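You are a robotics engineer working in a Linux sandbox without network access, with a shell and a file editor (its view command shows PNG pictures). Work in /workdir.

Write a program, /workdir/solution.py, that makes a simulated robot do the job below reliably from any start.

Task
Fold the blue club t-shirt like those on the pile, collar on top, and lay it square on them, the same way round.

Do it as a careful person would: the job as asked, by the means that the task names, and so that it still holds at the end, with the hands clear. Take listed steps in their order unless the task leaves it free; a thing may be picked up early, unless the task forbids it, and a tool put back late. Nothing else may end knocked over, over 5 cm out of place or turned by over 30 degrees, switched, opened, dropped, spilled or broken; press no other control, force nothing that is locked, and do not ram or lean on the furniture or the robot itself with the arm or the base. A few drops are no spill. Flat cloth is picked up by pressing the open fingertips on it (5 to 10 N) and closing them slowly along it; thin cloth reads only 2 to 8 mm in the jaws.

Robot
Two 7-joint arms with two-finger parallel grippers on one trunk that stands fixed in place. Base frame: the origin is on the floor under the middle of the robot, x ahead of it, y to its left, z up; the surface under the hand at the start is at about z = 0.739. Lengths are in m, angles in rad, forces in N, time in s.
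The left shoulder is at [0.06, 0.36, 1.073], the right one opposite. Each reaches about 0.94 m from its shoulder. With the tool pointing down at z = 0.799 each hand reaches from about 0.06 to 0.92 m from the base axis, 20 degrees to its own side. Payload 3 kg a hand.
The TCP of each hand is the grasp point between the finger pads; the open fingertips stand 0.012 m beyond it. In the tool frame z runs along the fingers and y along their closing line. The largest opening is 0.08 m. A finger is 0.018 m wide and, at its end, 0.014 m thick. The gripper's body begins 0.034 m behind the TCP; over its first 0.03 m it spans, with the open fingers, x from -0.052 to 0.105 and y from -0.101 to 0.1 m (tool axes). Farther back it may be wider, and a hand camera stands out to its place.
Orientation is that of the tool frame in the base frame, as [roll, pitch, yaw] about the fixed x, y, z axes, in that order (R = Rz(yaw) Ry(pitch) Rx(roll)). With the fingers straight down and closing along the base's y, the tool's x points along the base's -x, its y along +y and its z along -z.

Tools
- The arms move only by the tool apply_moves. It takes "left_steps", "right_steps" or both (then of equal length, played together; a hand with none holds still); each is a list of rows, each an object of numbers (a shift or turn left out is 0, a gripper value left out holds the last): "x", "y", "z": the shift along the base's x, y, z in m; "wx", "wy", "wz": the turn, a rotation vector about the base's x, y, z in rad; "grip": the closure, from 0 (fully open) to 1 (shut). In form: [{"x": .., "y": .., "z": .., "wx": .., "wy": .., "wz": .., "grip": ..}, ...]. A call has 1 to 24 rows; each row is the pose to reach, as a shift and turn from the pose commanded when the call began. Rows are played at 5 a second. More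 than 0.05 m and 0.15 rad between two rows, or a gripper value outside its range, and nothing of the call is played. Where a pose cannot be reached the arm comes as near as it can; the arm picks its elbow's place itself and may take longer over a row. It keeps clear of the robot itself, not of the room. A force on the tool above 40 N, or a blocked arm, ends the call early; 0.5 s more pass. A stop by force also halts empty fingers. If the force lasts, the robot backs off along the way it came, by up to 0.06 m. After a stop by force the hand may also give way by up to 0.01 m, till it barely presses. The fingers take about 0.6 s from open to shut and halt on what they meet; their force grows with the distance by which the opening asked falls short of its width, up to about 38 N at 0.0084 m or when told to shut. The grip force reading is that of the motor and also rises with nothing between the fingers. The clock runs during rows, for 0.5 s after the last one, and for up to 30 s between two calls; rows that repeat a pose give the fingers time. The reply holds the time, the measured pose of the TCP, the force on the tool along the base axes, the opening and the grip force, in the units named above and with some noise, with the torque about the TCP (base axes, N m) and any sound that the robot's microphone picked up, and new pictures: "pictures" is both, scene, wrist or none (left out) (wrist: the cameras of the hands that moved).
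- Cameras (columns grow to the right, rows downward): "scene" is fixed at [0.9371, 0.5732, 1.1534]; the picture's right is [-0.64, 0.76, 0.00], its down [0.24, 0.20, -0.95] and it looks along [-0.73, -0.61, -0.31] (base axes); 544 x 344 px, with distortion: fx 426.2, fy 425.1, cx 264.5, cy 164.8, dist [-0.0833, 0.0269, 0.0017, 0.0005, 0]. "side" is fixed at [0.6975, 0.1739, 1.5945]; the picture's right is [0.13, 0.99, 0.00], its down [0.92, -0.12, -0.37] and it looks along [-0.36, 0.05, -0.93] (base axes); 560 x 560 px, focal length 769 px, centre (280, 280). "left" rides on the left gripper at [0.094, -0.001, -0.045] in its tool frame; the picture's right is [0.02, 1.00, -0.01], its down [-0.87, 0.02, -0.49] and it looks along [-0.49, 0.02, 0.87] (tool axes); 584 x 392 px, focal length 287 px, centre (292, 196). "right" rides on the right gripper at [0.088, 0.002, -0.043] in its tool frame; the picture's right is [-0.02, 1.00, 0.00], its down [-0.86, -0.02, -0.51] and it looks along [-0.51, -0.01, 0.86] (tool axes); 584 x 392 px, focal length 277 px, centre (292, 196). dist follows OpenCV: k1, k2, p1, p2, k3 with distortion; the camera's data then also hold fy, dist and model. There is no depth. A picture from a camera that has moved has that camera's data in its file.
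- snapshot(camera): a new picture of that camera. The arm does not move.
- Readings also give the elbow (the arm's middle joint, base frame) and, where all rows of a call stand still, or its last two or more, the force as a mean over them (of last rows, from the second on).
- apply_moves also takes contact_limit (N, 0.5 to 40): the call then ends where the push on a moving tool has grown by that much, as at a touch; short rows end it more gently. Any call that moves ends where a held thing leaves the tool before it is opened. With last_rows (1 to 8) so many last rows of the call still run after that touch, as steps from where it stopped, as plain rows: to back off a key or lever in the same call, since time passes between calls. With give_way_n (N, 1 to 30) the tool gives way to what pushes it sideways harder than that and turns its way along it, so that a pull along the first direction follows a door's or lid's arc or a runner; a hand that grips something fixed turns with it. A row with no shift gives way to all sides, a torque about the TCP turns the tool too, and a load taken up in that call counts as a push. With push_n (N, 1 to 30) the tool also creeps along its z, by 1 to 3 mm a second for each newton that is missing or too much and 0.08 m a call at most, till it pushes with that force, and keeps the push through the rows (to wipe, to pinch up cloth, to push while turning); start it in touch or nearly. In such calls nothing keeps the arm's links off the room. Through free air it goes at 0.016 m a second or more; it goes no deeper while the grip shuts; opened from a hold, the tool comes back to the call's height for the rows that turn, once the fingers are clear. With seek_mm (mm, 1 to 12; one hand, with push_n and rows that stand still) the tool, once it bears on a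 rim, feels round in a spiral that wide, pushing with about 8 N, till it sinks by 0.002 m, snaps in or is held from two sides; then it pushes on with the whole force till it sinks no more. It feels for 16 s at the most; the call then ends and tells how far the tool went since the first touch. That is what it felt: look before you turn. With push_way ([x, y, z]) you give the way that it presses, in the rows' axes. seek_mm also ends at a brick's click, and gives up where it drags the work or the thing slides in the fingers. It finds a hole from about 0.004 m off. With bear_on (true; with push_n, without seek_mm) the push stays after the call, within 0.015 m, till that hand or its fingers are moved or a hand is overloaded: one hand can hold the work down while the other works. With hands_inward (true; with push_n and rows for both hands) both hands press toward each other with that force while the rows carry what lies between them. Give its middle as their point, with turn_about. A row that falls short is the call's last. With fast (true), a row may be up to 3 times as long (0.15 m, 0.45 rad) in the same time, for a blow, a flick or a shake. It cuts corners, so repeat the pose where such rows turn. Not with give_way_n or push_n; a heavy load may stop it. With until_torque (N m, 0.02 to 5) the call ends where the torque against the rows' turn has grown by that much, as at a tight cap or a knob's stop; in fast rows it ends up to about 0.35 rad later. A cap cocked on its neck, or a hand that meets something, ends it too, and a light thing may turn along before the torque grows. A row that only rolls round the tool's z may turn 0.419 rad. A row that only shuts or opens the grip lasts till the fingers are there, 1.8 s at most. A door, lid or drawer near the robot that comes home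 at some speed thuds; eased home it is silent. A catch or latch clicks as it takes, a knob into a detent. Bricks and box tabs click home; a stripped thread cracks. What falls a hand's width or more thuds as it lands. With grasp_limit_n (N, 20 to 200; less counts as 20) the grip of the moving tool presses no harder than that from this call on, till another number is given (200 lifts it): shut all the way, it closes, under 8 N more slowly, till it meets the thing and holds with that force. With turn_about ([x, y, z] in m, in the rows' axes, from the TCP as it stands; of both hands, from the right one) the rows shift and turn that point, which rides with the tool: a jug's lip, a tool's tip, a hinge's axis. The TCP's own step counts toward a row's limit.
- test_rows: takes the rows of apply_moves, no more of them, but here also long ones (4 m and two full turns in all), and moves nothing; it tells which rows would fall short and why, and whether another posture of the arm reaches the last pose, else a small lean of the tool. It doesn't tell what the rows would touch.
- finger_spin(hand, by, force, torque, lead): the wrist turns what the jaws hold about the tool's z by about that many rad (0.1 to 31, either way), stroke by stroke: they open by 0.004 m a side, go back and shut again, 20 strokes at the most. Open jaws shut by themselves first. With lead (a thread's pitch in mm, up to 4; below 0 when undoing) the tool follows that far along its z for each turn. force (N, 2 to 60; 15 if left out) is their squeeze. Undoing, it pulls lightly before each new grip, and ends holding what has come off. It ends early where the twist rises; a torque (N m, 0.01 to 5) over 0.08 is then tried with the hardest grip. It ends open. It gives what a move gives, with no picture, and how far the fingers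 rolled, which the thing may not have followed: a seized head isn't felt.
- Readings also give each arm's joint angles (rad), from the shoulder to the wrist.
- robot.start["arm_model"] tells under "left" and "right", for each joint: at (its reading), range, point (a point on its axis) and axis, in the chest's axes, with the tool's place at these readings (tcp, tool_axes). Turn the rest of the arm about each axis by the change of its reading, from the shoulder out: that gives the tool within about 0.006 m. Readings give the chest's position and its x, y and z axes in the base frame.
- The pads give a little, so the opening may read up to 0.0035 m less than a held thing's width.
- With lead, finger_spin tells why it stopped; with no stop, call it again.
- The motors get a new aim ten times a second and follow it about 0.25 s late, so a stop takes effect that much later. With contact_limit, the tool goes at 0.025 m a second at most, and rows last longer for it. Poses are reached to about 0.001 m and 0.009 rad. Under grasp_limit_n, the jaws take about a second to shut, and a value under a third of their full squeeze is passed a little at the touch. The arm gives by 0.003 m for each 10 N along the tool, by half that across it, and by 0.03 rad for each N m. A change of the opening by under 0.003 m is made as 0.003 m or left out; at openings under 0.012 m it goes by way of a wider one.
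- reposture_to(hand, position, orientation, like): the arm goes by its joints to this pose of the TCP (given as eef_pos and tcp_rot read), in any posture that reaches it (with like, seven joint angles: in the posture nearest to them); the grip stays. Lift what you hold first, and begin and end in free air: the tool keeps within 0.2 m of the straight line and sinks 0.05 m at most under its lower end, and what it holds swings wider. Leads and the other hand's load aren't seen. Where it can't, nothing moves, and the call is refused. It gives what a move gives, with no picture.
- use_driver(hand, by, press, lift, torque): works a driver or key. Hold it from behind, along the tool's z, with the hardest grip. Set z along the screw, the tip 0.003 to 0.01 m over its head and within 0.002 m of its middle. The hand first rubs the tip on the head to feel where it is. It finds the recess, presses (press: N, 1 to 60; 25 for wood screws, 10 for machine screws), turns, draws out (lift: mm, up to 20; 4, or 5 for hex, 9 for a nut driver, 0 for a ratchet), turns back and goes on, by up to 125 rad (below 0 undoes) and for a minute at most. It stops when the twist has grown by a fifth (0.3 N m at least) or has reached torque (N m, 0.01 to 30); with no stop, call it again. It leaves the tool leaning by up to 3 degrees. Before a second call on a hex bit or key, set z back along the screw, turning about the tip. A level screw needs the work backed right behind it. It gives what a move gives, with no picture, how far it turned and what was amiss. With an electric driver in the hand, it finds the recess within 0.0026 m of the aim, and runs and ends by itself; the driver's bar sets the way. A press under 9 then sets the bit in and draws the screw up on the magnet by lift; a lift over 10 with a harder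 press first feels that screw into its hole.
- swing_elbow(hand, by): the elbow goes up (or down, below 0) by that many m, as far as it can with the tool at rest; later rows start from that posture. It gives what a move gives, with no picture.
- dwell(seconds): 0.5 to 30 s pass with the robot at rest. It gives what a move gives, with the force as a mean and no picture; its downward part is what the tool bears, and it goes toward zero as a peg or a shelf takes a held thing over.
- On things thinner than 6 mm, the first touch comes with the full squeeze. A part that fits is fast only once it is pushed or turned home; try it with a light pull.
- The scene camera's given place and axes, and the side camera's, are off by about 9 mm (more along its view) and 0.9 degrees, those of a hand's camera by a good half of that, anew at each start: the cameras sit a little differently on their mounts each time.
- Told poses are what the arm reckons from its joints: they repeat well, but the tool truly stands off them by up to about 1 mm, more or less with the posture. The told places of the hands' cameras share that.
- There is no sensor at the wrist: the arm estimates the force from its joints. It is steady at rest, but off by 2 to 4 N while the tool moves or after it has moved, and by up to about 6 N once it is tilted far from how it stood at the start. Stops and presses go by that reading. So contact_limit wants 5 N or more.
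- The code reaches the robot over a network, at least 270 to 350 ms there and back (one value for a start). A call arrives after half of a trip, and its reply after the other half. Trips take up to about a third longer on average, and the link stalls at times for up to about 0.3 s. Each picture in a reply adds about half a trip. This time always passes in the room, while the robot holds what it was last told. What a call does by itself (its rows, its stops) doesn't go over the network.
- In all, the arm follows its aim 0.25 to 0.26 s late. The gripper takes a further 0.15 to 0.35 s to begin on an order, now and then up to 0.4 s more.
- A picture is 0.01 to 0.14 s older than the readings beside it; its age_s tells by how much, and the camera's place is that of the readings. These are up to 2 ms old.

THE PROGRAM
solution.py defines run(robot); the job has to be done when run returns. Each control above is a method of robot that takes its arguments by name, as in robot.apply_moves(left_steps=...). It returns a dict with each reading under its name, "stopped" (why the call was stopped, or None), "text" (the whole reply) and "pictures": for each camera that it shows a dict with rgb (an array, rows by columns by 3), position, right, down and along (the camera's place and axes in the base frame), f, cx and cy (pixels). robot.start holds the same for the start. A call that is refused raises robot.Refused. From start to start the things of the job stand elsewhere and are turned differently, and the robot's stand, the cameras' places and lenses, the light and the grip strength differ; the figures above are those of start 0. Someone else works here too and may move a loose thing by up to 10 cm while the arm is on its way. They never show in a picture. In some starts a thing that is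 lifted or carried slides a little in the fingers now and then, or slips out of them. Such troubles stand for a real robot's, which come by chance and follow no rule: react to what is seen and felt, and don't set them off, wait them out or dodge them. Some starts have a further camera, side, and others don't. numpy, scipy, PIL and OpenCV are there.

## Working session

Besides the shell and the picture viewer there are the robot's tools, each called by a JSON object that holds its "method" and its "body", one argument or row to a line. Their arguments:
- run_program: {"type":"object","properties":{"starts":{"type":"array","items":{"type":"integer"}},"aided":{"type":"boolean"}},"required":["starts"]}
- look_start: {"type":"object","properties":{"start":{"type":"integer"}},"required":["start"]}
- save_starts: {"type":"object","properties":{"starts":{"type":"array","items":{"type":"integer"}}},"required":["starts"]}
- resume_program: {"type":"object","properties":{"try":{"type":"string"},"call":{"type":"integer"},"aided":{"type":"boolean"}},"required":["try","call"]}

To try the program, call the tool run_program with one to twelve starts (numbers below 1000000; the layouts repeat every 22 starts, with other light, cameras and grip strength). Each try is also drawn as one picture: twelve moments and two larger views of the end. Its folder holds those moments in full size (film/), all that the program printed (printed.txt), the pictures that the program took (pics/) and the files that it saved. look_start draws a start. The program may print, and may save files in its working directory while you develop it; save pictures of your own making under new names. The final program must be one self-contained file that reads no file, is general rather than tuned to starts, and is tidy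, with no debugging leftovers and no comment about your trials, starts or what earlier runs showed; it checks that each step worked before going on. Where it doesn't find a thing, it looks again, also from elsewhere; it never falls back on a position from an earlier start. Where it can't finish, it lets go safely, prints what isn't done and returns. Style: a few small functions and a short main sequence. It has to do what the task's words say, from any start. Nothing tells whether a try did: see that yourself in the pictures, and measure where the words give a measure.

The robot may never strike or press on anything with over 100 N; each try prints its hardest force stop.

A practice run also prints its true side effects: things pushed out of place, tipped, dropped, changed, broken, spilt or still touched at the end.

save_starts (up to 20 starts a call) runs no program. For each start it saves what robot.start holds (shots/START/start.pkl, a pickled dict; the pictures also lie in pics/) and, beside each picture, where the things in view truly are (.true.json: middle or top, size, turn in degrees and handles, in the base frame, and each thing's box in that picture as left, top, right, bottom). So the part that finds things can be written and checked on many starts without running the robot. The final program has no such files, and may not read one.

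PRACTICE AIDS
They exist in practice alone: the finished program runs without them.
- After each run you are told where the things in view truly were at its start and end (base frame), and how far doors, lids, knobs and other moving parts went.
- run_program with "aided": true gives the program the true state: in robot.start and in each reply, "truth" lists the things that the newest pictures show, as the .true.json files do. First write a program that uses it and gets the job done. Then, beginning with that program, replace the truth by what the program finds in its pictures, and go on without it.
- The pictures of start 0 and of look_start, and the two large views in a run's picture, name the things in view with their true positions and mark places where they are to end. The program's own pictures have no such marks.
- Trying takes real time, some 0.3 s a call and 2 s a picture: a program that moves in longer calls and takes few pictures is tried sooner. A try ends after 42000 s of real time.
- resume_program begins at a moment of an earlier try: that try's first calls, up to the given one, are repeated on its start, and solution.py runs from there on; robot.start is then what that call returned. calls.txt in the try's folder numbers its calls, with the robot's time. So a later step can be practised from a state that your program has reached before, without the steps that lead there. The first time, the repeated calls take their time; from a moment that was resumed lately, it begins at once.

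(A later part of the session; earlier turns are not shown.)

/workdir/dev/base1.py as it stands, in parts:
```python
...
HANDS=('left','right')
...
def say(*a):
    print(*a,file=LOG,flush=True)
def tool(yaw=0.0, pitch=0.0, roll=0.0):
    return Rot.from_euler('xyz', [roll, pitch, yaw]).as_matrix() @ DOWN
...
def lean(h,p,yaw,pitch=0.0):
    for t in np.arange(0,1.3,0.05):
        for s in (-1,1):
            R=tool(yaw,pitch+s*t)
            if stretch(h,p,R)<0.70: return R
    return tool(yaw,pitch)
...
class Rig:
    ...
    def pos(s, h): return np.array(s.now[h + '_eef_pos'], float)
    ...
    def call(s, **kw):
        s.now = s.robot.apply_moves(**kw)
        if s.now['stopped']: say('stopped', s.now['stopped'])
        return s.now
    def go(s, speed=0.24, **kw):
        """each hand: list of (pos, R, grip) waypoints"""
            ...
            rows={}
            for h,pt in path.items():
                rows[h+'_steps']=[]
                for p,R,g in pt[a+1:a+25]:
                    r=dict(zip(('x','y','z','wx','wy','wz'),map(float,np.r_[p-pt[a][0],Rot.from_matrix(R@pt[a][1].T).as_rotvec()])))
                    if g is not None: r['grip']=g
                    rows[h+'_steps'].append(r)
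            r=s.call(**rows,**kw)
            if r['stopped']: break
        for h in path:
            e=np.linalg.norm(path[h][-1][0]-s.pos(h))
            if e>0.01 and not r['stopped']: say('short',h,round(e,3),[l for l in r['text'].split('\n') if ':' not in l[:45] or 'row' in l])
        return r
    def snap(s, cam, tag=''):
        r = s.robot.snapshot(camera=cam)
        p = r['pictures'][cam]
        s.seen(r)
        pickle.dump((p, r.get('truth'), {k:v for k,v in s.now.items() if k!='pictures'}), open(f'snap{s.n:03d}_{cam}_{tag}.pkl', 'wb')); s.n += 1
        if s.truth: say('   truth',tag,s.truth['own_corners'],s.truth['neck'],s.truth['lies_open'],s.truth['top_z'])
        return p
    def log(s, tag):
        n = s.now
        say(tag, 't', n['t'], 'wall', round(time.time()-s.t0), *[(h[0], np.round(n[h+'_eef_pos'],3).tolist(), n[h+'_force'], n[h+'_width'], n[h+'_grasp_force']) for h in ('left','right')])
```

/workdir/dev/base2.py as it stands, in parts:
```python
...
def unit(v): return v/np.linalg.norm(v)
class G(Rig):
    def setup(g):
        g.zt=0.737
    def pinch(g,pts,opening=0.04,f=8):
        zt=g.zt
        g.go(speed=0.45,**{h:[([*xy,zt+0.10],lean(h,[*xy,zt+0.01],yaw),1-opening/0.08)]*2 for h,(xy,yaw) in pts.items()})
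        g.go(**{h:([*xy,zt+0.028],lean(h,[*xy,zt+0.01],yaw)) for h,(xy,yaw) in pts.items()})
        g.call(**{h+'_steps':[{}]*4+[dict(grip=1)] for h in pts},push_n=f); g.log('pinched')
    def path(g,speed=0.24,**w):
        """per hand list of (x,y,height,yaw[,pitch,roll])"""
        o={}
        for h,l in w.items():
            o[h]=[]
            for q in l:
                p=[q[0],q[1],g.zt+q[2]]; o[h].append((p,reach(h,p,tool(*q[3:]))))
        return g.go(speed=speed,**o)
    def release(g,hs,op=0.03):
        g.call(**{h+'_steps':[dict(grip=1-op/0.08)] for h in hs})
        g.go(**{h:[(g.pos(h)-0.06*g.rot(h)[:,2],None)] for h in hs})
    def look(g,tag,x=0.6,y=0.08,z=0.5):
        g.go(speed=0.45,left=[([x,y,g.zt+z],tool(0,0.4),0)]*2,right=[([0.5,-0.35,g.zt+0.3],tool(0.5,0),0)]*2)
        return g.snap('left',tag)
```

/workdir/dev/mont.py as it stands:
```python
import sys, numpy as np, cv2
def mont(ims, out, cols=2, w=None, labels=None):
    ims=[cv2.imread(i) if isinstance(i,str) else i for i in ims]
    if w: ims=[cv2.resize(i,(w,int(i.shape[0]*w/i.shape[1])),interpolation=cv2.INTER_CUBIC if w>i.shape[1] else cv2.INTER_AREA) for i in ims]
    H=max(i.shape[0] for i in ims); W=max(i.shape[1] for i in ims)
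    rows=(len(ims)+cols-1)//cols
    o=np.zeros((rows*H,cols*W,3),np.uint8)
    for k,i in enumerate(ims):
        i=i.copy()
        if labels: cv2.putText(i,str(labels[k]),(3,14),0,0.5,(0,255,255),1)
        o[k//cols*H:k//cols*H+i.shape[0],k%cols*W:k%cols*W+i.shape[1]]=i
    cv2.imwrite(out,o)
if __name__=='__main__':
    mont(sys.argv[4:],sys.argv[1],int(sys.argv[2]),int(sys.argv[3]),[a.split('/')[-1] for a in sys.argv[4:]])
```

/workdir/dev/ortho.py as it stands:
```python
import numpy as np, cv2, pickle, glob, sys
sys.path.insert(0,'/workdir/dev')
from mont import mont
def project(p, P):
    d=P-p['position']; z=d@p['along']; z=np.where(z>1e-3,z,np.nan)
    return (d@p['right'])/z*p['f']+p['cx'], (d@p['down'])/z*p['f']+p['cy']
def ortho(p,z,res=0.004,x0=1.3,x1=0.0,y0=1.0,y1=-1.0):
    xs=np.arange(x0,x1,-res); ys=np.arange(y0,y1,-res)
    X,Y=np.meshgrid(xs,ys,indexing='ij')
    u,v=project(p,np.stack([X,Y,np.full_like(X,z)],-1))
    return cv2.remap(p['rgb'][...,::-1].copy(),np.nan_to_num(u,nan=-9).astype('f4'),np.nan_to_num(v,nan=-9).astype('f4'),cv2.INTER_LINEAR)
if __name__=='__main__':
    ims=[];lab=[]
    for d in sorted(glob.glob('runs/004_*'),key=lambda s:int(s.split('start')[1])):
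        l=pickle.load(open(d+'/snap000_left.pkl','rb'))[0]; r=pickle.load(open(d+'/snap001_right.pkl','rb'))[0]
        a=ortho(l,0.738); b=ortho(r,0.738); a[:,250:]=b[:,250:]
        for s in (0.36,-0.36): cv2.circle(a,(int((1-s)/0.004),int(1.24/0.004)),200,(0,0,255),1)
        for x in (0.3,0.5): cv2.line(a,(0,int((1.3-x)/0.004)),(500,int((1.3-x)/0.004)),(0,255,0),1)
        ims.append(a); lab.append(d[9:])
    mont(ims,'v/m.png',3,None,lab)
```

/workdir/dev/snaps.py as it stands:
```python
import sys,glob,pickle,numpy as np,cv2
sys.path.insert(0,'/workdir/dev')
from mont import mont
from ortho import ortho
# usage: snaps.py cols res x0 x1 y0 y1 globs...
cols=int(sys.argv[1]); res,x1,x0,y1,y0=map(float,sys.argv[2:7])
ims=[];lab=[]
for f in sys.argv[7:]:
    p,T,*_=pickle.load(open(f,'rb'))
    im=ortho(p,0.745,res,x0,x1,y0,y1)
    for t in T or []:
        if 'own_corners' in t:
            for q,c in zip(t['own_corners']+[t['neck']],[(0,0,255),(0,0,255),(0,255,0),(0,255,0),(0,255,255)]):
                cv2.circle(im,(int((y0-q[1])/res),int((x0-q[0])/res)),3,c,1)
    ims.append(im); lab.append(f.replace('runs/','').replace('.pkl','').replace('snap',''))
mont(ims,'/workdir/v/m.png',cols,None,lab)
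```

{"method": "resume_program", "body": {
  "try": "005_start13",
  "call": 41,
  "aided": true
}}

```text
start 13: the program ran to its end; ended at 168 s after 34 calls; force stops 0; side effects: none; picture: runs/007_start13/film.png
truly, at the start (base frame, m): blue club t-shirt middle [0.581, -0.019, 0.767], its own corners (two of the hem, then the upper outer ends) [[0.501, -0.023, 0.739], [0.579, -0.049, 0.742], [0.596, -0.104, 0.738], [0.501, 0.049, 0.738]], the middle of its top edge [0.683, -0.011, 0.746], 18% lying open; folded club t-shirt middle [0.533, -0.449, 0.768], turned -116.0 degrees; folded club t-shirt middle [0.539, -0.456, 0.747], turned -119.0 degrees
truly, at the end (base frame, m): blue club t-shirt middle [0.531, 0.086, 0.745], its own corners (two of the hem, then the upper outer ends) [[0.72, 0.269, 0.74], [0.73, -0.058, 0.739], [0.45, -0.164, 0.747], [0.428, 0.336, 0.745]], the middle of its top edge [0.496, 0.088, 0.739], 66% lying open; folded club t-shirt middle [0.533, -0.449, 0.768], turned -116.0 degrees; folded club t-shirt middle [0.539, -0.456, 0.747], turned -119.0 degrees
```

```bash
cd /workdir; R=$(ls -d runs/* | tail -1); cut -c1-200 $R/log.txt; python3 dev/mont.py v/m.png 4 400 $(ls $R/pics/*.png | grep -v /000_)
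```

```text
tang 4cm slow 4.9 t 108.7 wall 40 ('l', [0.717, 0.21, 0.752], [-0.9, -0.5, 9.1], 0.0031, 37.6) ('r', [0.702, -0.039, 0.752], [0.6, 0.8, 7.3], 0.0031, 37.6)
   up t 109.6 wall 50 ('l', [0.715, 0.211, 0.782], [2.1, -0.4, 0.0], 0.0031, 38.3) ('r', [0.7, -0.039, 0.782], [1.0, 0.8, -0.4], 0.0031, 37.6)
side scoop 5cm 6.6 t 122.9 wall 119 ('l', [0.621, 0.233, 0.752], [-0.4, -2.4, 8.0], 0.0031, 37.7) ('r', [0.621, -0.063, 0.752], [0.3, 3.3, 8.3], 0.0042, 9.4)
   up t 123.9 wall 128 ('l', [0.619, 0.234, 0.783], [0.4, -4.3, -0.4], 0.0031, 37.9) ('r', [0.62, -0.064, 0.782], [1.0, 2.8, 0.2], 0.0042, 8.9)
side tang 6cm 6.6 t 137.0 wall 201 ('l', [0.551, 0.219, 0.752], [1.1, -0.7, 6.8], 0.0044, 11.0) ('r', [0.551, -0.059, 0.752], [1.5, 1.1, 8.1], 0.0044, 13.3)
   up t 138.0 wall 210 ('l', [0.55, 0.221, 0.783], [1.1, -2.6, -1.9], 0.0044, 10.5) ('r', [0.55, -0.06, 0.783], [0.0, 0.4, -0.4], 0.0044, 12.6)
   truth flat [[0.722, 0.273, 0.739], [0.732, -0.063, 0.739], [0.45, -0.165, 0.747], [0.428, 0.336, 0.745]] [0.496, 0.088, 0.739] 0.67 0.768
mid 4cm fast 1.6 t 149.7 wall 246 ('l', [0.661, 0.079, 0.754], [1.2, -3.1, 1.0], 0.0, 30.0) ('r', [0.5, -0.35, 1.037], [0.9, 0.3, 0.5], 0.0801, 0.0)
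   up t 150.7 wall 252 ('l', [0.661, 0.08, 0.789], [2.5, -1.3, -0.1], 0.0, 29.6) ('r', [0.5, -0.35, 1.037], [1.0, 0.4, 0.9], 0.0801, 0.0)
mid 4cm slow 4.6 t 161.0 wall 280 ('l', [0.581, 0.08, 0.753], [2.0, -0.4, 7.8], 0.0034, 37.8) ('r', [0.5, -0.35, 1.037], [0.8, -0.1, 0.4], 0.0801, 0.1)
   up t 162.2 wall 288 ('l', [0.58, 0.081, 0.784], [1.7, -3.0, -1.7], 0.0034, 38.1) ('r', [0.5, -0.35, 1.037], [0.7, 0.6, 1.1], 0.0801, 0.0)
   truth flat [[0.72, 0.269, 0.74], [0.73, -0.058, 0.739], [0.45, -0.164, 0.747], [0.428, 0.336, 0.745]] [0.496, 0.088, 0.739] 0.66 0.776
```

View /workdir/v/m.png

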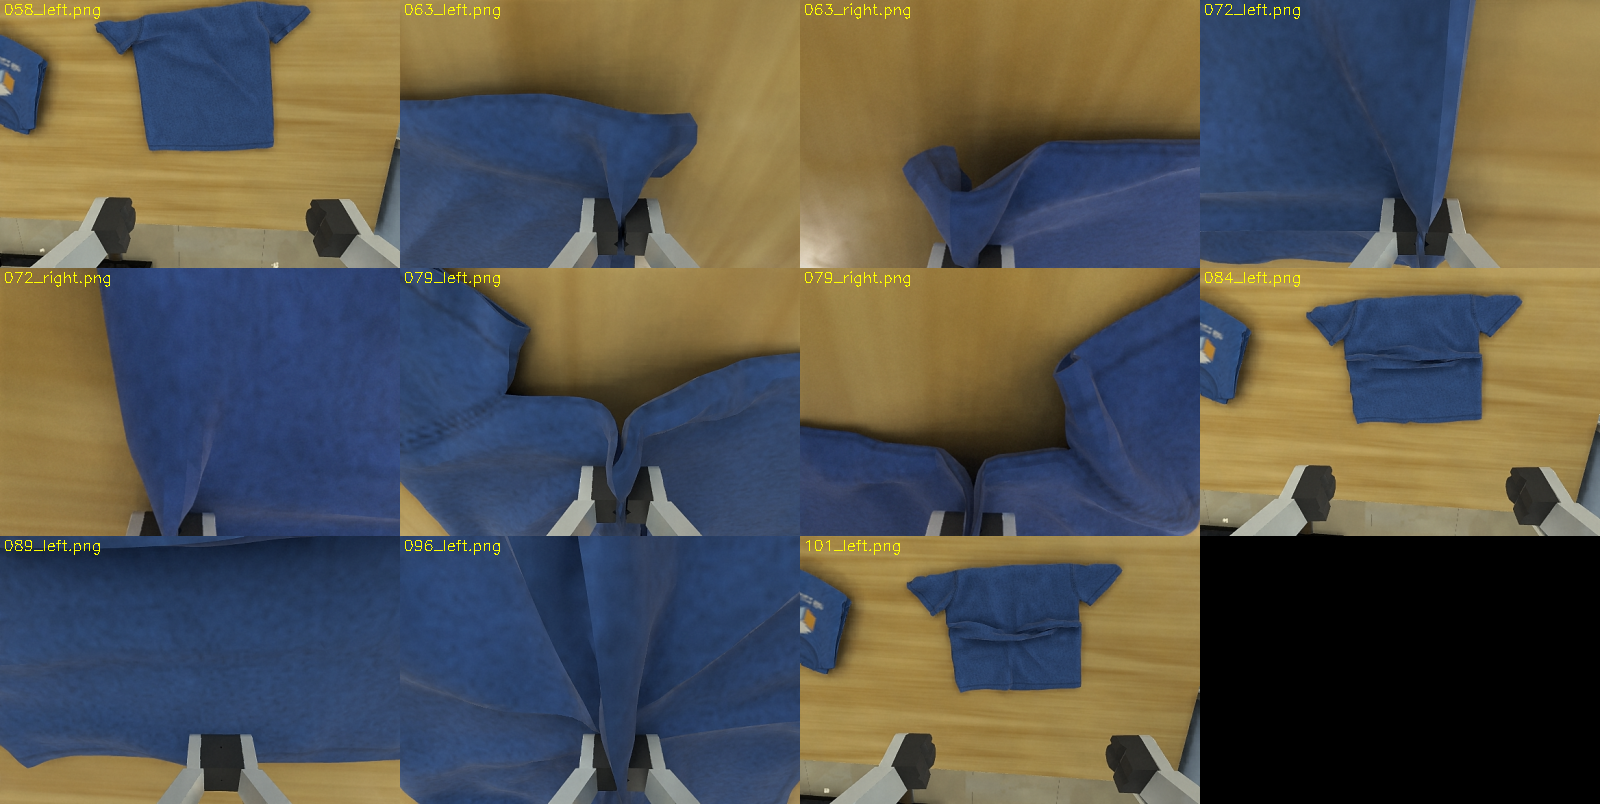

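```bash
cd /workdir; python3 - <<'E'
s=open('dev/base2.py').read()
s=s.replace("""([*xy,zt+0.028],lean(h,[*xy,zt+0.01],yaw)) for h,(xy,yaw) in pts.items()})
        g.call(**{h+'_steps':[{}]*4+[dict(grip=1)] for h in pts},push_n=f); g.log('pinched')""",
"""([*xy,zt+0.022+up],lean(h,[*xy,zt+0.01],yaw)) for h,(xy,yaw) in pts.items()})
        r=[dict(grip=float(x),x=0.0003*(i%2*2-1)) for i,x in enumerate(np.linspace(1-opening/0.08,1,7)[1:])]
        g.call(**{h+'_steps':[{}]*5+r for h in pts},push_n=f); g.log('pinched')
        assert all(g.now[h+'_width']>0.0008 for h in pts)""").replace("opening=0.04,f=8","opening=0.04,f=8,up=0")
s=s.replace("""        return g.go(speed=speed,**o)""","""        r=g.go(speed=speed,**o)
        assert all(np.linalg.norm(g.pos(h)-o[h][-1][0])<0.03 for h in o), r['text'][:300]
        return r""")
s=s.replace("x=0.6,y=0.08,z=0.5","x=0.56,y=0.1,z=0.5")
open('dev/base2.py','w').write(s)
E
cat > dev/e4.py <<'E'
def run(robot):
    g=G(robot); g.setup(); g.snap('left','a')
    H=np.array(sorted(g.truth['own_corners'][:2],key=lambda p:-p[1]))[:,:2]; c=np.array(g.truth['centre'][:2])
    P=[H[0]+[-0.015,-0.025],H[1]+[-0.015,0.02]]
    g.pinch({'left':(P[0],-1.57),'right':(P[1],1.57)})
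    D=np.linalg.norm(P[0]-P[1])-0.003
    def two(*w):
        return {h:[(x-s*D/2*np.sin(a),y+s*D/2*np.cos(a),z,a-s*1.57) for x,y,z,a in w] for h,s in (('left',1),('right',-1))}
    a=-0.75
    g.path(**two((0.6,0.08,0.52,0),(0.70,0.04,0.52,-0.4),(0.78,0.0,0.50,a))); g.log('hang'); g.snap('scene','hang')
    g.path(**two((0.76,0.02,0.44,a),(0.63,0.14,0.25,a),(0.49,0.27,0.05,a),(0.45,0.31,0.02,a))); g.log('laid')
    g.release(HANDS); g.look('flat'); g.look('flat2',0.62,0.2,0.5); g.log('end')
E
cat dev/base1.py dev/base2.py dev/e4.py > solution.py
```

```text
(no output)
```

{"method": "resume_program", "body": {
  "try": "005_start13",
  "call": 41,
  "aided": true
}}

```text
start 13: the program ran to its end; ended at 131 s after 13 calls; force stops 0; side effects: none; picture: runs/008_start13/film.png
truly, at the start (base frame, m): blue club t-shirt middle [0.581, -0.019, 0.767], its own corners (two of the hem, then the upper outer ends) [[0.501, -0.023, 0.739], [0.579, -0.049, 0.742], [0.596, -0.104, 0.738], [0.501, 0.049, 0.738]], the middle of its top edge [0.683, -0.011, 0.746], 18% lying open; folded club t-shirt middle [0.533, -0.449, 0.768], turned -116.0 degrees; folded club t-shirt middle [0.539, -0.456, 0.747], turned -119.0 degrees
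truly, at the end (base frame, m): blue club t-shirt middle [0.602, 0.157, 0.742], its own corners (two of the hem, then the upper outer ends) [[0.57, 0.43, 0.749], [0.349, 0.185, 0.76], [0.535, -0.099, 0.743], [0.853, 0.267, 0.745]], the middle of its top edge [0.761, 0.018, 0.739], 88% lying open; folded club t-shirt middle [0.533, -0.449, 0.768], turned -116.0 degrees; folded club t-shirt middle [0.539, -0.456, 0.747], turned -119.0 degrees
```

```bash
cd /workdir; R=$(ls -d runs/* | tail -1); cut -c1-260 $R/log.txt; tail -1 $R/calls.txt; python3 dev/snaps.py 2 0.001 0.25 1.0 -0.25 0.5 $R/snap*flat*.pkl
```

```text
   truth a [[0.74, 0.263, 0.739], [0.733, -0.074, 0.739], [0.412, -0.168, 0.749], [0.415, 0.325, 0.749]] [0.484, 0.086, 0.739] 0.73 0.763
pinched t 111.9 wall 50 ('l', [0.726, 0.238, 0.752], [-1.4, -0.4, 8.0], 0.0065, 6.1) ('r', [0.72, -0.053, 0.752], [-0.4, -0.2, 8.0], 0.0057, 5.5)
hang t 116.7 wall 77 ('l', [0.878, 0.106, 1.233], [-0.3, -1.1, 1.7], 0.0036, 38.1) ('r', [0.681, -0.106, 1.234], [1.8, 0.6, -0.8], 0.0034, 37.6)
   truth hang [[0.901, 0.119, 1.234], [0.678, -0.122, 1.229], [0.668, -0.172, 0.863], [0.936, 0.071, 0.859]] [0.802, -0.014, 0.779] 0.13 1.241
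laid t 121.9 wall 106 ('l', [0.55, 0.414, 0.756], [2.0, -0.1, 1.0], 0.0036, 37.8) ('r', [0.351, 0.204, 0.757], [1.7, 0.9, 1.6], 0.0034, 38.6)
   truth flat [[0.57, 0.43, 0.749], [0.349, 0.185, 0.76], [0.535, -0.099, 0.743], [0.853, 0.267, 0.745]] [0.761, 0.018, 0.739] 0.88 0.768
   truth flat2 [[0.57, 0.43, 0.749], [0.349, 0.185, 0.76], [0.535, -0.099, 0.743], [0.853, 0.267, 0.745]] [0.761, 0.018, 0.739] 0.88 0.768
end t 130.1 wall 127 ('l', [0.62, 0.2, 1.237], [-0.1, -1.8, -0.6], 0.0801, 0.0) ('r', [0.501, -0.35, 1.038], [0.8, 0.7, 0.8], 0.0798, 0.2)
54 130.4 s snapshot
```

View /workdir/v/m.png

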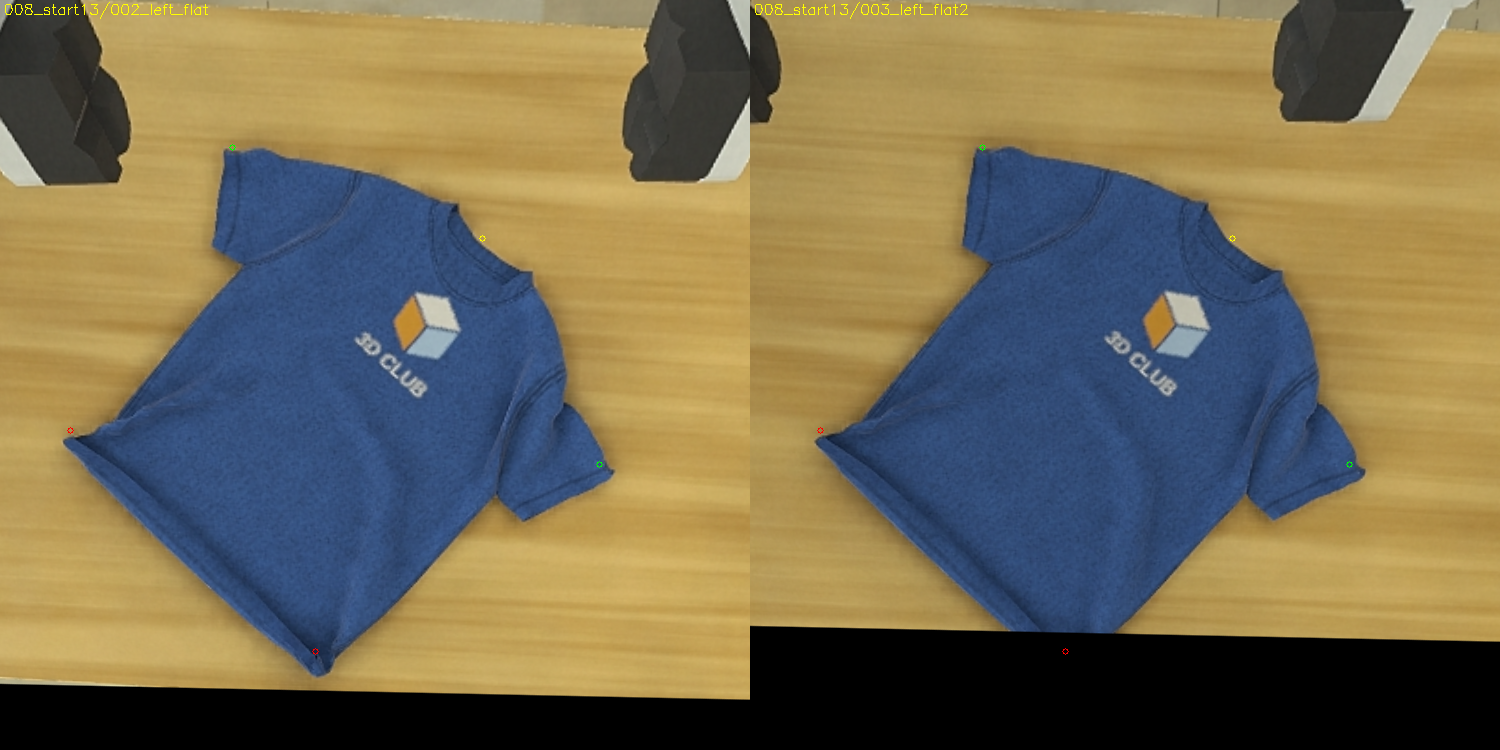

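```bash
cd /workdir; cat >> dev/base2.py <<'E'
    def sweep(g,hs,d,op=0.03,L=0.045):
        g.call(**{h+'_steps':[dict(grip=1-op/0.08,x=d[0]*s,y=d[1]*s,z=z) for s,z in ((0.002,0),(0.006,0),(0.012,0),(0.02,0),(0.03,0),(L,0),(L+0.01,0.015),(L+0.01,0.06))] for h in hs})
def two(D,*w):
    return {h:[(x-s*D/2*np.sin(a),y+s*D/2*np.cos(a),z,a-s*1.57) for x,y,z,a in w] for h,s in (('left',1),('right',-1))}
def frame(g):
    H=np.array(g.truth['own_corners'])[:2,:2]; M=H.mean(0); N=np.array(g.truth['neck'][:2]); a=unit(N-M); n=np.array([-a[1],a[0]]); n=-n if n[0]>0 else n
    return M,N,a,n
E
cat > dev/e6.py <<'E'
def flat(g):
    g.snap('left','a')
    H=np.array(sorted(g.truth['own_corners'][:2],key=lambda p:-p[1]))[:,:2]
    P=[H[0]+[-0.008,-0.025],H[1]+[-0.008,0.02]]
    g.pinch({'left':(P[0],-1.57),'right':(P[1],1.57)},0.034)
    D=np.linalg.norm(P[0]-P[1])+0.003
    a=-0.75
    g.path(**two(D,(0.6,0.08,0.52,0),(0.70,0.04,0.52,-0.4),(0.78,0.0,0.50,a),(0.76,0.02,0.44,a),(0.63,0.14,0.25,a),(0.49,0.27,0.05,a),(0.46,0.30,0.018,a))); g.log('laid')
    g.sweep(HANDS,(-0.73,0.68)); g.look('flat')
def zlay(g):
    M,N,a,n=frame(g)
    P=[M+0.02*a+0.11*n,N-0.03*a+0.11*n]; yaw=np.arctan2(a[1],a[0])
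    g.pinch({'left':(P[0],yaw),'right':(P[1],yaw+np.pi)},0.034)
    D=np.linalg.norm(P[0]-P[1])+0.003; x1=0.45; y=0.05; A=yaw+1.57; c=(P[0]+P[1])/2
    g.path(**two(D,(*(c-0.05*n),0.3,A),(x1+0.08,y,0.40,A/2),(x1+0.075,y,0.39,0))); g.log('hang'); g.snap('scene','hang')
    g.path(speed=0.15,**two(D,(x1+0.085,y,0.35,0),(x1+0.245,y,0.20,0))); g.snap('scene','z1')
    g.path(speed=0.15,**two(D,(x1+0.185,y,0.195,0),(x1+0.10,y,0.125,0))); g.snap('scene','z2')
    g.path(speed=0.15,**two(D,(x1+0.03,y,0.04,0),(x1+0.018,y,0.022,0))); g.snap('scene','z3')
    g.sweep(HANDS,(-1,0)); g.look('flatstrip')
def half(g):
    M,N,a,n=frame(g); c=np.array(g.truth['corners'])[:,:2].mean(0); yaw=np.arctan2(a[1],a[0])+1.57
    g.pinch({'left':(c,yaw)},0.04,up=0.003)
    g.path(left=[(c[0],c[1]-0.1,0.3,0)],right=[(0.5,-0.35,0.2,1.4,-0.8)]); g.snap('scene','h1'); g.snap('right','h1')
    g.path(speed=0.15,left=[(c[0],c[1]-0.1,0.25,0),(c[0],c[1]+0.13,0.04,0),(c[0],c[1]+0.16,0.03,0)])
    g.sweep(['left'],(0,1)); g.look('flatpacket')
def run(robot):
    g=G(robot); g.setup(); flat(g); zlay(g); half(g)
E
cat dev/base1.py dev/base2.py dev/e6.py > solution.py
cat > dev/show.sh <<'E'
cd /workdir; R=$(ls -d runs/* | tail -1); cut -c1-230 $R/log.txt; grep snapshot $R/calls.txt | cut -d' ' -f1 | tr '\n' ' '
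python3 dev/snaps.py 3 0.0013 0.28 0.88 -0.22 0.47 $R/snap*flat*.pkl; cp v/m.png v/a.png
python3 - <<F
import sys,glob,pickle,cv2,numpy as np
sys.path.insert(0,'dev')
from mont import mont
fs=[f for f in sorted(glob.glob('$R/snap*.pkl')) if 'flat' not in f and '_a.' not in f]
a=cv2.imread('v/a.png')
if fs:
    mont([pickle.load(open(f,'rb'))[0]['rgb'][...,::-1].copy() for f in fs],'v/b.png',3,531,[f.split('snap')[-1] for f in fs]); b=cv2.imread('v/b.png')
    w=min(a.shape[1],b.shape[1]); cv2.imwrite('v/m.png',np.vstack([a[:,:w],b[:,:w]]))
F
E
```

```text
(no output)
```

{"method": "resume_program", "body": {
  "try": "005_start13",
  "call": 41,
  "aided": true
}}

```text
start 13: the program ran to its end; ended at 179 s after 33 calls; force stops 0; side effects: none; picture: runs/009_start13/film.png
truly, at the start (base frame, m): blue club t-shirt middle [0.581, -0.019, 0.767], its own corners (two of the hem, then the upper outer ends) [[0.501, -0.023, 0.739], [0.579, -0.049, 0.742], [0.596, -0.104, 0.738], [0.501, 0.049, 0.738]], the middle of its top edge [0.683, -0.011, 0.746], 18% lying open; folded club t-shirt middle [0.533, -0.449, 0.768], turned -116.0 degrees; folded club t-shirt middle [0.539, -0.456, 0.747], turned -119.0 degrees
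truly, at the end (base frame, m): blue club t-shirt middle [0.559, 0.1, 0.757], its own corners (two of the hem, then the upper outer ends) [[0.613, 0.05, 0.739], [0.562, 0.051, 0.747], [0.541, 0.081, 0.778], [0.662, 0.045, 0.738]], the middle of its top edge [0.508, -0.021, 0.739], 28% lying open; folded club t-shirt middle [0.533, -0.449, 0.768], turned -116.0 degrees; folded club t-shirt middle [0.539, -0.456, 0.747], turned -119.0 degrees
```

```bash
bash /workdir/dev/show.sh
```

```text
   truth a [[0.74, 0.263, 0.739], [0.733, -0.074, 0.739], [0.412, -0.168, 0.749], [0.415, 0.325, 0.749]] [0.484, 0.086, 0.739] 0.73 0.763
pinched t 112.5 wall 62 ('l', [0.733, 0.238, 0.752], [-0.5, 0.8, 7.8], 0.0026, 37.6) ('r', [0.726, -0.053, 0.752], [-0.2, 1.7, 7.8], 0.0062, 5.6)
laid t 121.5 wall 118 ('l', [0.56, 0.408, 0.753], [3.7, -2.7, 8.1], 0.0023, 37.7) ('r', [0.361, 0.192, 0.753], [0.5, -0.9, 8.6], 0.0029, 38.1)
   truth flat [[0.55, 0.436, 0.751], [0.312, 0.214, 0.748], [0.514, -0.078, 0.746], [0.813, 0.174, 0.757]] [0.755, 0.012, 0.74] 0.88 0.769
pinched t 136.9 wall 169 ('l', [0.369, 0.232, 0.753], [1.9, -1.2, 7.3], 0.0021, 38.3) ('r', [0.658, -0.046, 0.752], [1.3, 1.6, 8.0], 0.0031, 37.5)
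hang t 140.8 wall 194 ('l', [0.525, 0.251, 1.125], [0.9, -2.0, -0.4], 0.0021, 38.0) ('r', [0.524, -0.153, 1.124], [0.2, 0.7, -0.3], 0.0031, 37.6)
   truth hang [[0.503, 0.232, 0.841], [0.521, 0.253, 1.042], [0.496, -0.096, 0.968], [0.575, -0.083, 0.758]] [0.524, -0.18, 1.01] 0.18 1.123
   truth z1 [[0.554, 0.246, 0.739], [0.679, 0.257, 0.856], [0.656, -0.096, 0.782], [0.576, -0.088, 0.738]] [0.695, -0.182, 0.823] 0.41 0.935
   truth z2 [[0.553, 0.246, 0.739], [0.582, 0.263, 0.794], [0.599, -0.089, 0.756], [0.576, -0.088, 0.738]] [0.598, -0.187, 0.768] 0.37 0.861
   truth z3 [[0.548, 0.246, 0.739], [0.526, 0.259, 0.739], [0.581, -0.09, 0.749], [0.572, -0.087, 0.738]] [0.56, -0.186, 0.739] 0.48 0.769
   truth flatstrip [[0.547, 0.246, 0.739], [0.528, 0.259, 0.739], [0.582, -0.089, 0.749], [0.572, -0.087, 0.738]] [0.563, -0.186, 0.739] 0.49 0.77
pinched t 166.6 wall 343 ('l', [0.547, 0.044, 0.752], [-0.3, -0.2, 8.1], 0.0057, 5.3) ('r', [0.5, -0.35, 1.037], [-0.2, -0.3, -0.3], 0.0801, 0.1)
   truth h1 [[0.611, -0.01, 0.761], [0.57, -0.014, 0.819], [0.544, -0.074, 0.872], [0.647, -0.064, 0.75]] [0.511, -0.075, 0.764] 0.15 1.037
   truth h1 [[0.607, -0.01, 0.76], [0.568, -0.016, 0.818], [0.544, -0.078, 0.873], [0.643, -0.061, 0.749]] [0.511, -0.083, 0.764] 0.15 1.037
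   truth flatpacket [[0.613, 0.05, 0.739], [0.562, 0.051, 0.747], [0.541, 0.081, 0.778], [0.662, 0.045, 0.738]] [0.508, -0.021, 0.739] 0.28 0.793
5 8 13 16 21 26 36 41 42 50 55 57 59 61 64 69 70 74 
```

View /workdir/v/m.png

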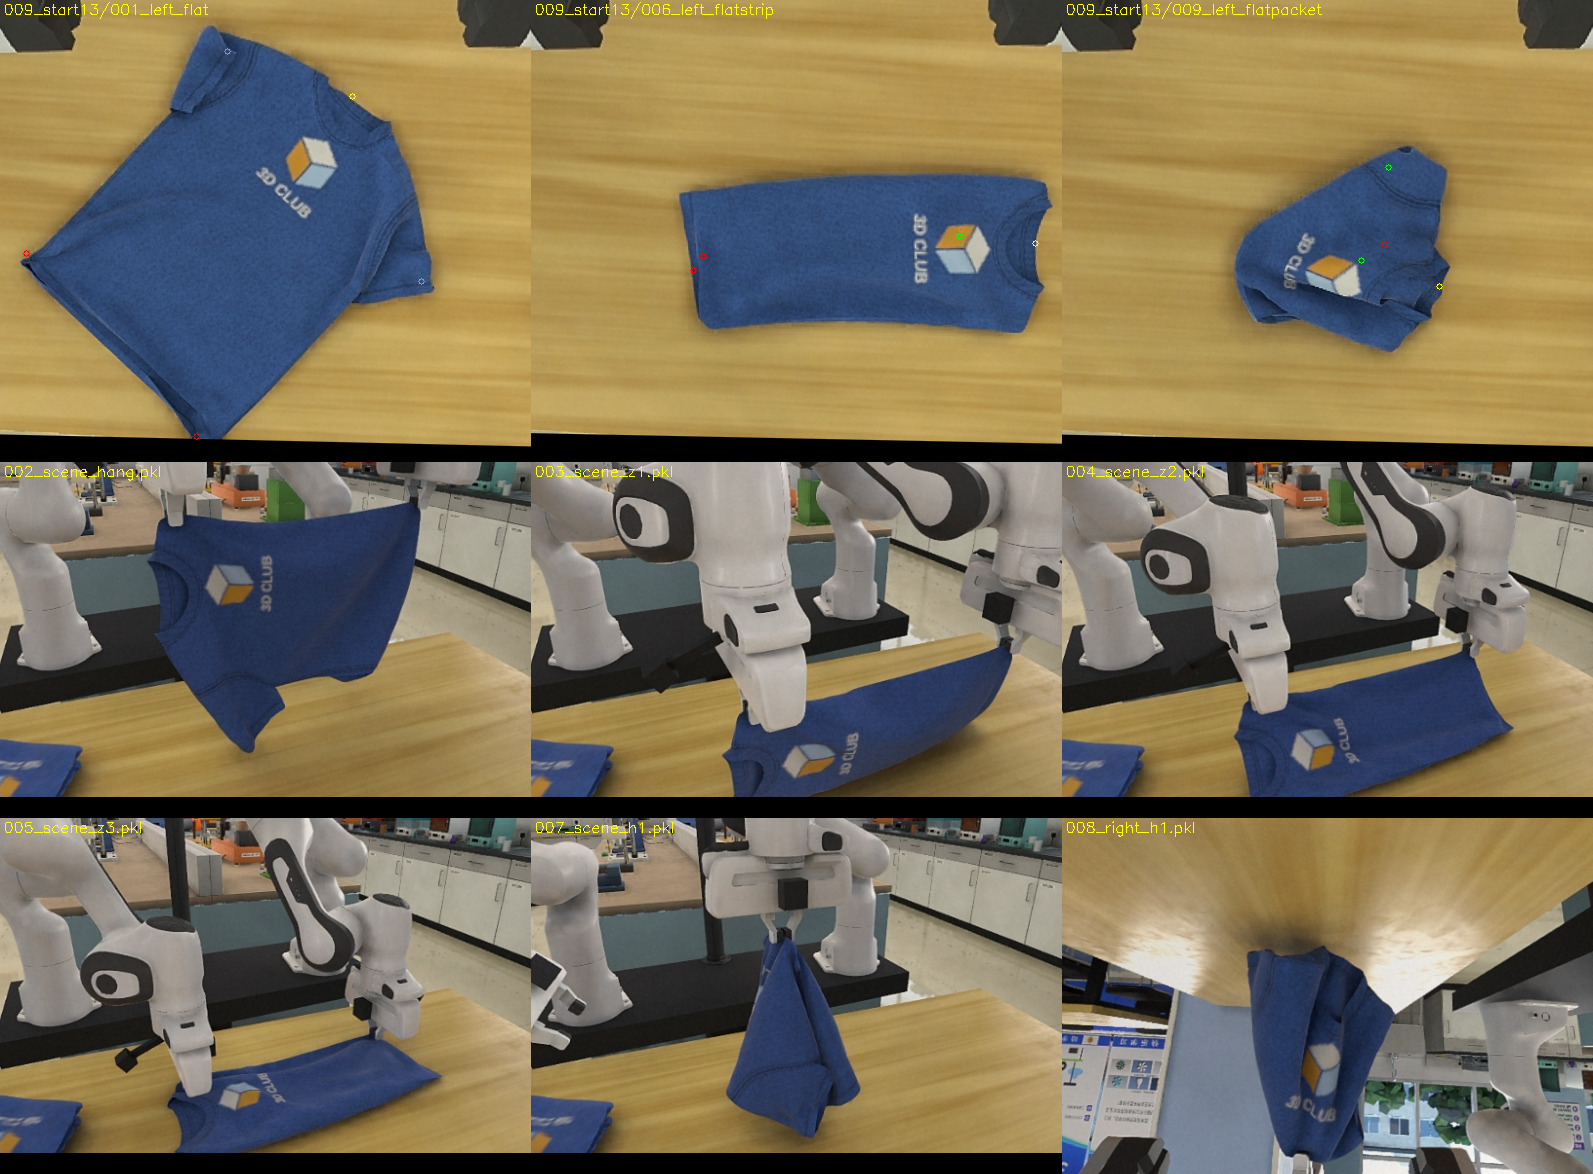

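```bash
cd /workdir; python3 - <<'E'
s=open('dev/base2.py').read()
s=s.replace("up=0):","up=0,pitch=0.0):").replace("lean(h,[*xy,zt+0.01],yaw)","lean(h,[*xy,zt+0.01],yaw,pitch)")
s=s.replace("def two(D,*w):","def two(D,*w,pitch=0):").replace("z,a-s*1.57)","z,a-s*1.57,pitch)")
open('dev/base2.py','w').write(s)
E
cat > dev/e7.py <<'E'
def zlay(g):
    M,N,a,n=frame(g)
    P=[M+0.02*a+0.11*n,N-0.03*a+0.11*n]; yaw=np.arctan2(a[1],a[0])
    g.pinch({'left':(P[0],yaw),'right':(P[1],yaw+np.pi)},0.034)
    D=np.linalg.norm(P[0]-P[1])+0.012; x1=0.42; y=0.05; A=yaw+1.57; c=(P[0]+P[1])/2
    g.path(**two(D,(*(c-0.05*n),0.3,A),(x1+0.06,y,0.40,A/2),(x1+0.01,y,0.39,0))); g.log('hang')
    g.path(speed=0.15,**two(D,(x1+0.03,y,0.35,0),(x1+0.22,y,0.21,0),(x1+0.30,y,0.20,0))); g.snap('scene','z1')
    g.path(speed=0.15,**two(D,(x1+0.215,y,0.205,0),(x1+0.12,y,0.16,0),(x1+0.04,y,0.06,0),(x1+0.018,y,0.022,0)))
    g.sweep(HANDS,(-1,0)); g.look('flatstrip')
def half(g):
    M,N,a,n=frame(g); C=np.array(g.truth['corners'])[:,:2]; c=np.array([C[:,0].mean(),N[1]+0.228]); say(C)
    D=0.175
    g.go(speed=0.4,left=([c[0]+0.12,c[1]+0.1,g.zt+0.25],tool(-1.8)),right=([c[0]-0.12,c[1]-0.2,g.zt+0.25],tool(0.3)))
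    g.pinch({'left':(c+[D/2,0],-3.13),'right':(c-[D/2,0],0)},0.04,up=0.004,pitch=-0.3)
    A=-1.56; D+=0.005
    g.path(**two(D,(c[0],c[1],0.27,A),(c[0],c[1]-0.05,0.27,A),pitch=-0.3)); g.log('hang'); g.snap('scene','h1')
    g.path(speed=0.15,**two(D,(c[0],c[1]-0.04,0.23,A),(c[0],c[1]+0.19,0.04,A),(c[0],c[1]+0.21,0.03,A),pitch=-0.3)); g.snap('scene','h2')
    g.sweep(HANDS,(0,1)); g.go(speed=0.4,left=([c[0]+0.12,c[1]+0.3,g.zt+0.25],tool(-1.8)),right=([c[0]-0.12,c[1]-0.2,g.zt+0.25],tool(0.3))); g.look('flatpacket')
def run(robot):
    g=G(robot); g.setup(); g.snap('left','a'); zlay(g); half(g)
E
cat dev/base1.py dev/base2.py dev/e7.py > solution.py
```

```text
(no output)
```

{"method": "resume_program", "body": {
  "try": "009_start13",
  "call": 50,
  "aided": true
}}

```text
start 13: the program crashed; ended at 142 s after 5 calls; force stops 0; side effects: club tee is still touched; picture: runs/010_start13/film.png
truly, at the start (base frame, m): blue club t-shirt middle [0.581, -0.019, 0.767], its own corners (two of the hem, then the upper outer ends) [[0.501, -0.023, 0.739], [0.579, -0.049, 0.742], [0.596, -0.104, 0.738], [0.501, 0.049, 0.738]], the middle of its top edge [0.683, -0.011, 0.746], 18% lying open; folded club t-shirt middle [0.533, -0.449, 0.768], turned -116.0 degrees; folded club t-shirt middle [0.539, -0.456, 0.747], turned -119.0 degrees
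truly, at the end (base frame, m): blue club t-shirt middle [0.609, 0.135, 0.758], its own corners (two of the hem, then the upper outer ends) [[0.538, 0.412, 0.753], [0.333, 0.168, 0.746], [0.603, -0.073, 0.746], [0.8, 0.147, 0.757]], the middle of its top edge [0.733, -0.01, 0.777], 75% lying open
Traceback (most recent call last):
  File "solution.py", line 146, in run
    g=G(robot); g.setup(); g.snap('left','a'); zlay(g); half(g)
                                               ~~~~^^^
  File "solution.py", line 132, in zlay
    g.path(**two(D,(*(c-0.05*n),0.3,A),(x1+0.06,y,0.40,A/2),(x1+0.01,y,0.39,0))); g.log('hang')
    ~~~~~~^^^^^^^^^^^^^^^^^^^^^^^^^^^^^^^^^^^^^^^^^^^^^^^^^^^^^^^^^^^^^^^^^^^^^^
  File "solution.py", line 112, in path
    assert all(np.linalg.norm(g.pos(h)-o[h][-1][0])<0.03 for h in o), r['text'][:300]
           ~~~^^^^^^^^^^^^^^^^^^^^^^^^^^^^^^^^^^^^^^^^^^^^^^^^^^^^^^
AssertionError: t: 141.9
left_eef_pos: [0.3819, 0.2494, 0.873]
left_tcp_rot: [-3.14, -0.004, 2.368]
left_force: [0.4, 0.3, -0.5]
left_torque: [-0.11, 0.1, -0.02]
left_width: 0.0
left_grasp_force: 29.1
left_joint angles: [-0.934, -1.119, 1.517, 2.789, 1.353, 1.169, -1.321]
left_elbow: [-0.042, 0.084, 1.2148]
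right_e
```

```bash
bash /workdir/dev/show.sh
```

```text
   truth a [[0.55, 0.436, 0.751], [0.312, 0.214, 0.748], [0.514, -0.078, 0.746], [0.813, 0.174, 0.757]] [0.755, 0.012, 0.74] 0.88 0.769
pinched t 140.5 wall 65 ('l', [0.369, 0.232, 0.753], [0.7, -2.5, 8.0], 0.006, 4.4) ('r', [0.659, -0.046, 0.752], [0.3, 1.3, 7.0], 0.0029, 38.0)
stopped stopped in row 4 (left hand): the held thing left the tool; the commanded pose is now the measured one
5 8 13 16 21 26 36 41 42 50 51 Traceback (most recent call last):
  File "/workdir/dev/snaps.py", line 9, in <module>
    p,T,*_=pickle.load(open(f,'rb'))
                       ~~~~^^^^^^^^
FileNotFoundError: [Errno 2] No such file or directory: 'runs/010_start13/snap*flat*.pkl'
```

View /workdir/v/m.png

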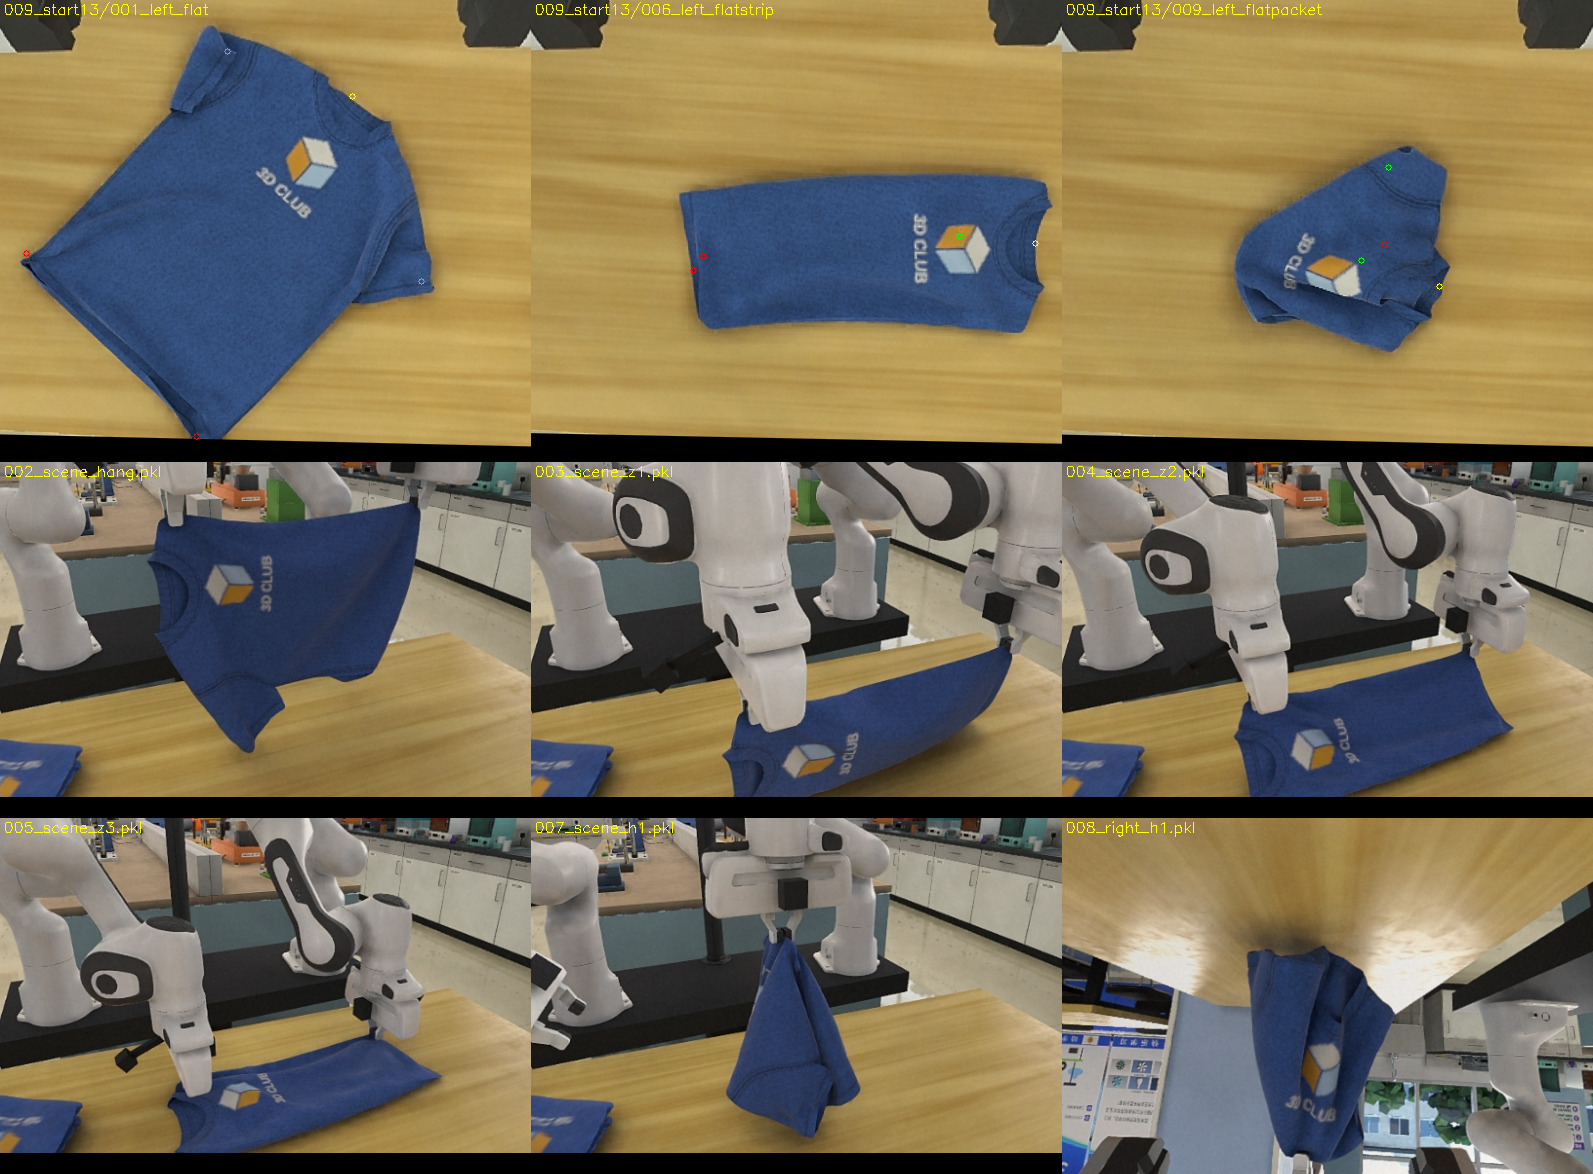

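```bash
cd /workdir; python3 - <<'E'
s=open('dev/base2.py').read()
s=s.replace("""        assert all(g.now[h+'_width']>0.0008""","""        if min(g.now[h+'_grasp_force'] for h in pts)<20:
            g.call(**{h+'_steps':[dict(z=0.004,grip=1),dict(z=0.008,grip=1)] for h in pts}); g.log('  firm')
        assert all(g.now[h+'_width']>0.0008""")
s=s.replace("r['text'][:300]","r['stopped']")
open('dev/base2.py','w').write(s)
E
sed -i 's/+0.012; x1=0.42/+0.008; x1=0.42/' dev/e7.py; cat dev/base1.py dev/base2.py dev/e7.py > solution.py
```

```text
(no output)
```

{"method": "resume_program", "body": {
  "try": "009_start13",
  "call": 50,
  "aided": true
}}

```text
start 13: the program ran to its end; ended at 184 s after 24 calls; force stops 0; side effects: none; picture: runs/011_start13/film.png
truly, at the start (base frame, m): blue club t-shirt middle [0.581, -0.019, 0.767], its own corners (two of the hem, then the upper outer ends) [[0.501, -0.023, 0.739], [0.579, -0.049, 0.742], [0.596, -0.104, 0.738], [0.501, 0.049, 0.738]], the middle of its top edge [0.683, -0.011, 0.746], 18% lying open; folded club t-shirt middle [0.533, -0.449, 0.768], turned -116.0 degrees; folded club t-shirt middle [0.539, -0.456, 0.747], turned -119.0 degrees
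truly, at the end (base frame, m): blue club t-shirt middle [0.555, 0.157, 0.751], its own corners (two of the hem, then the upper outer ends) [[0.624, 0.11, 0.739], [0.48, 0.083, 0.739], [0.507, 0.114, 0.753], [0.681, 0.091, 0.746]], the middle of its top edge [0.557, 0.035, 0.746], 35% lying open; folded club t-shirt middle [0.533, -0.449, 0.768], turned -116.0 degrees; folded club t-shirt middle [0.539, -0.456, 0.747], turned -119.0 degrees
```

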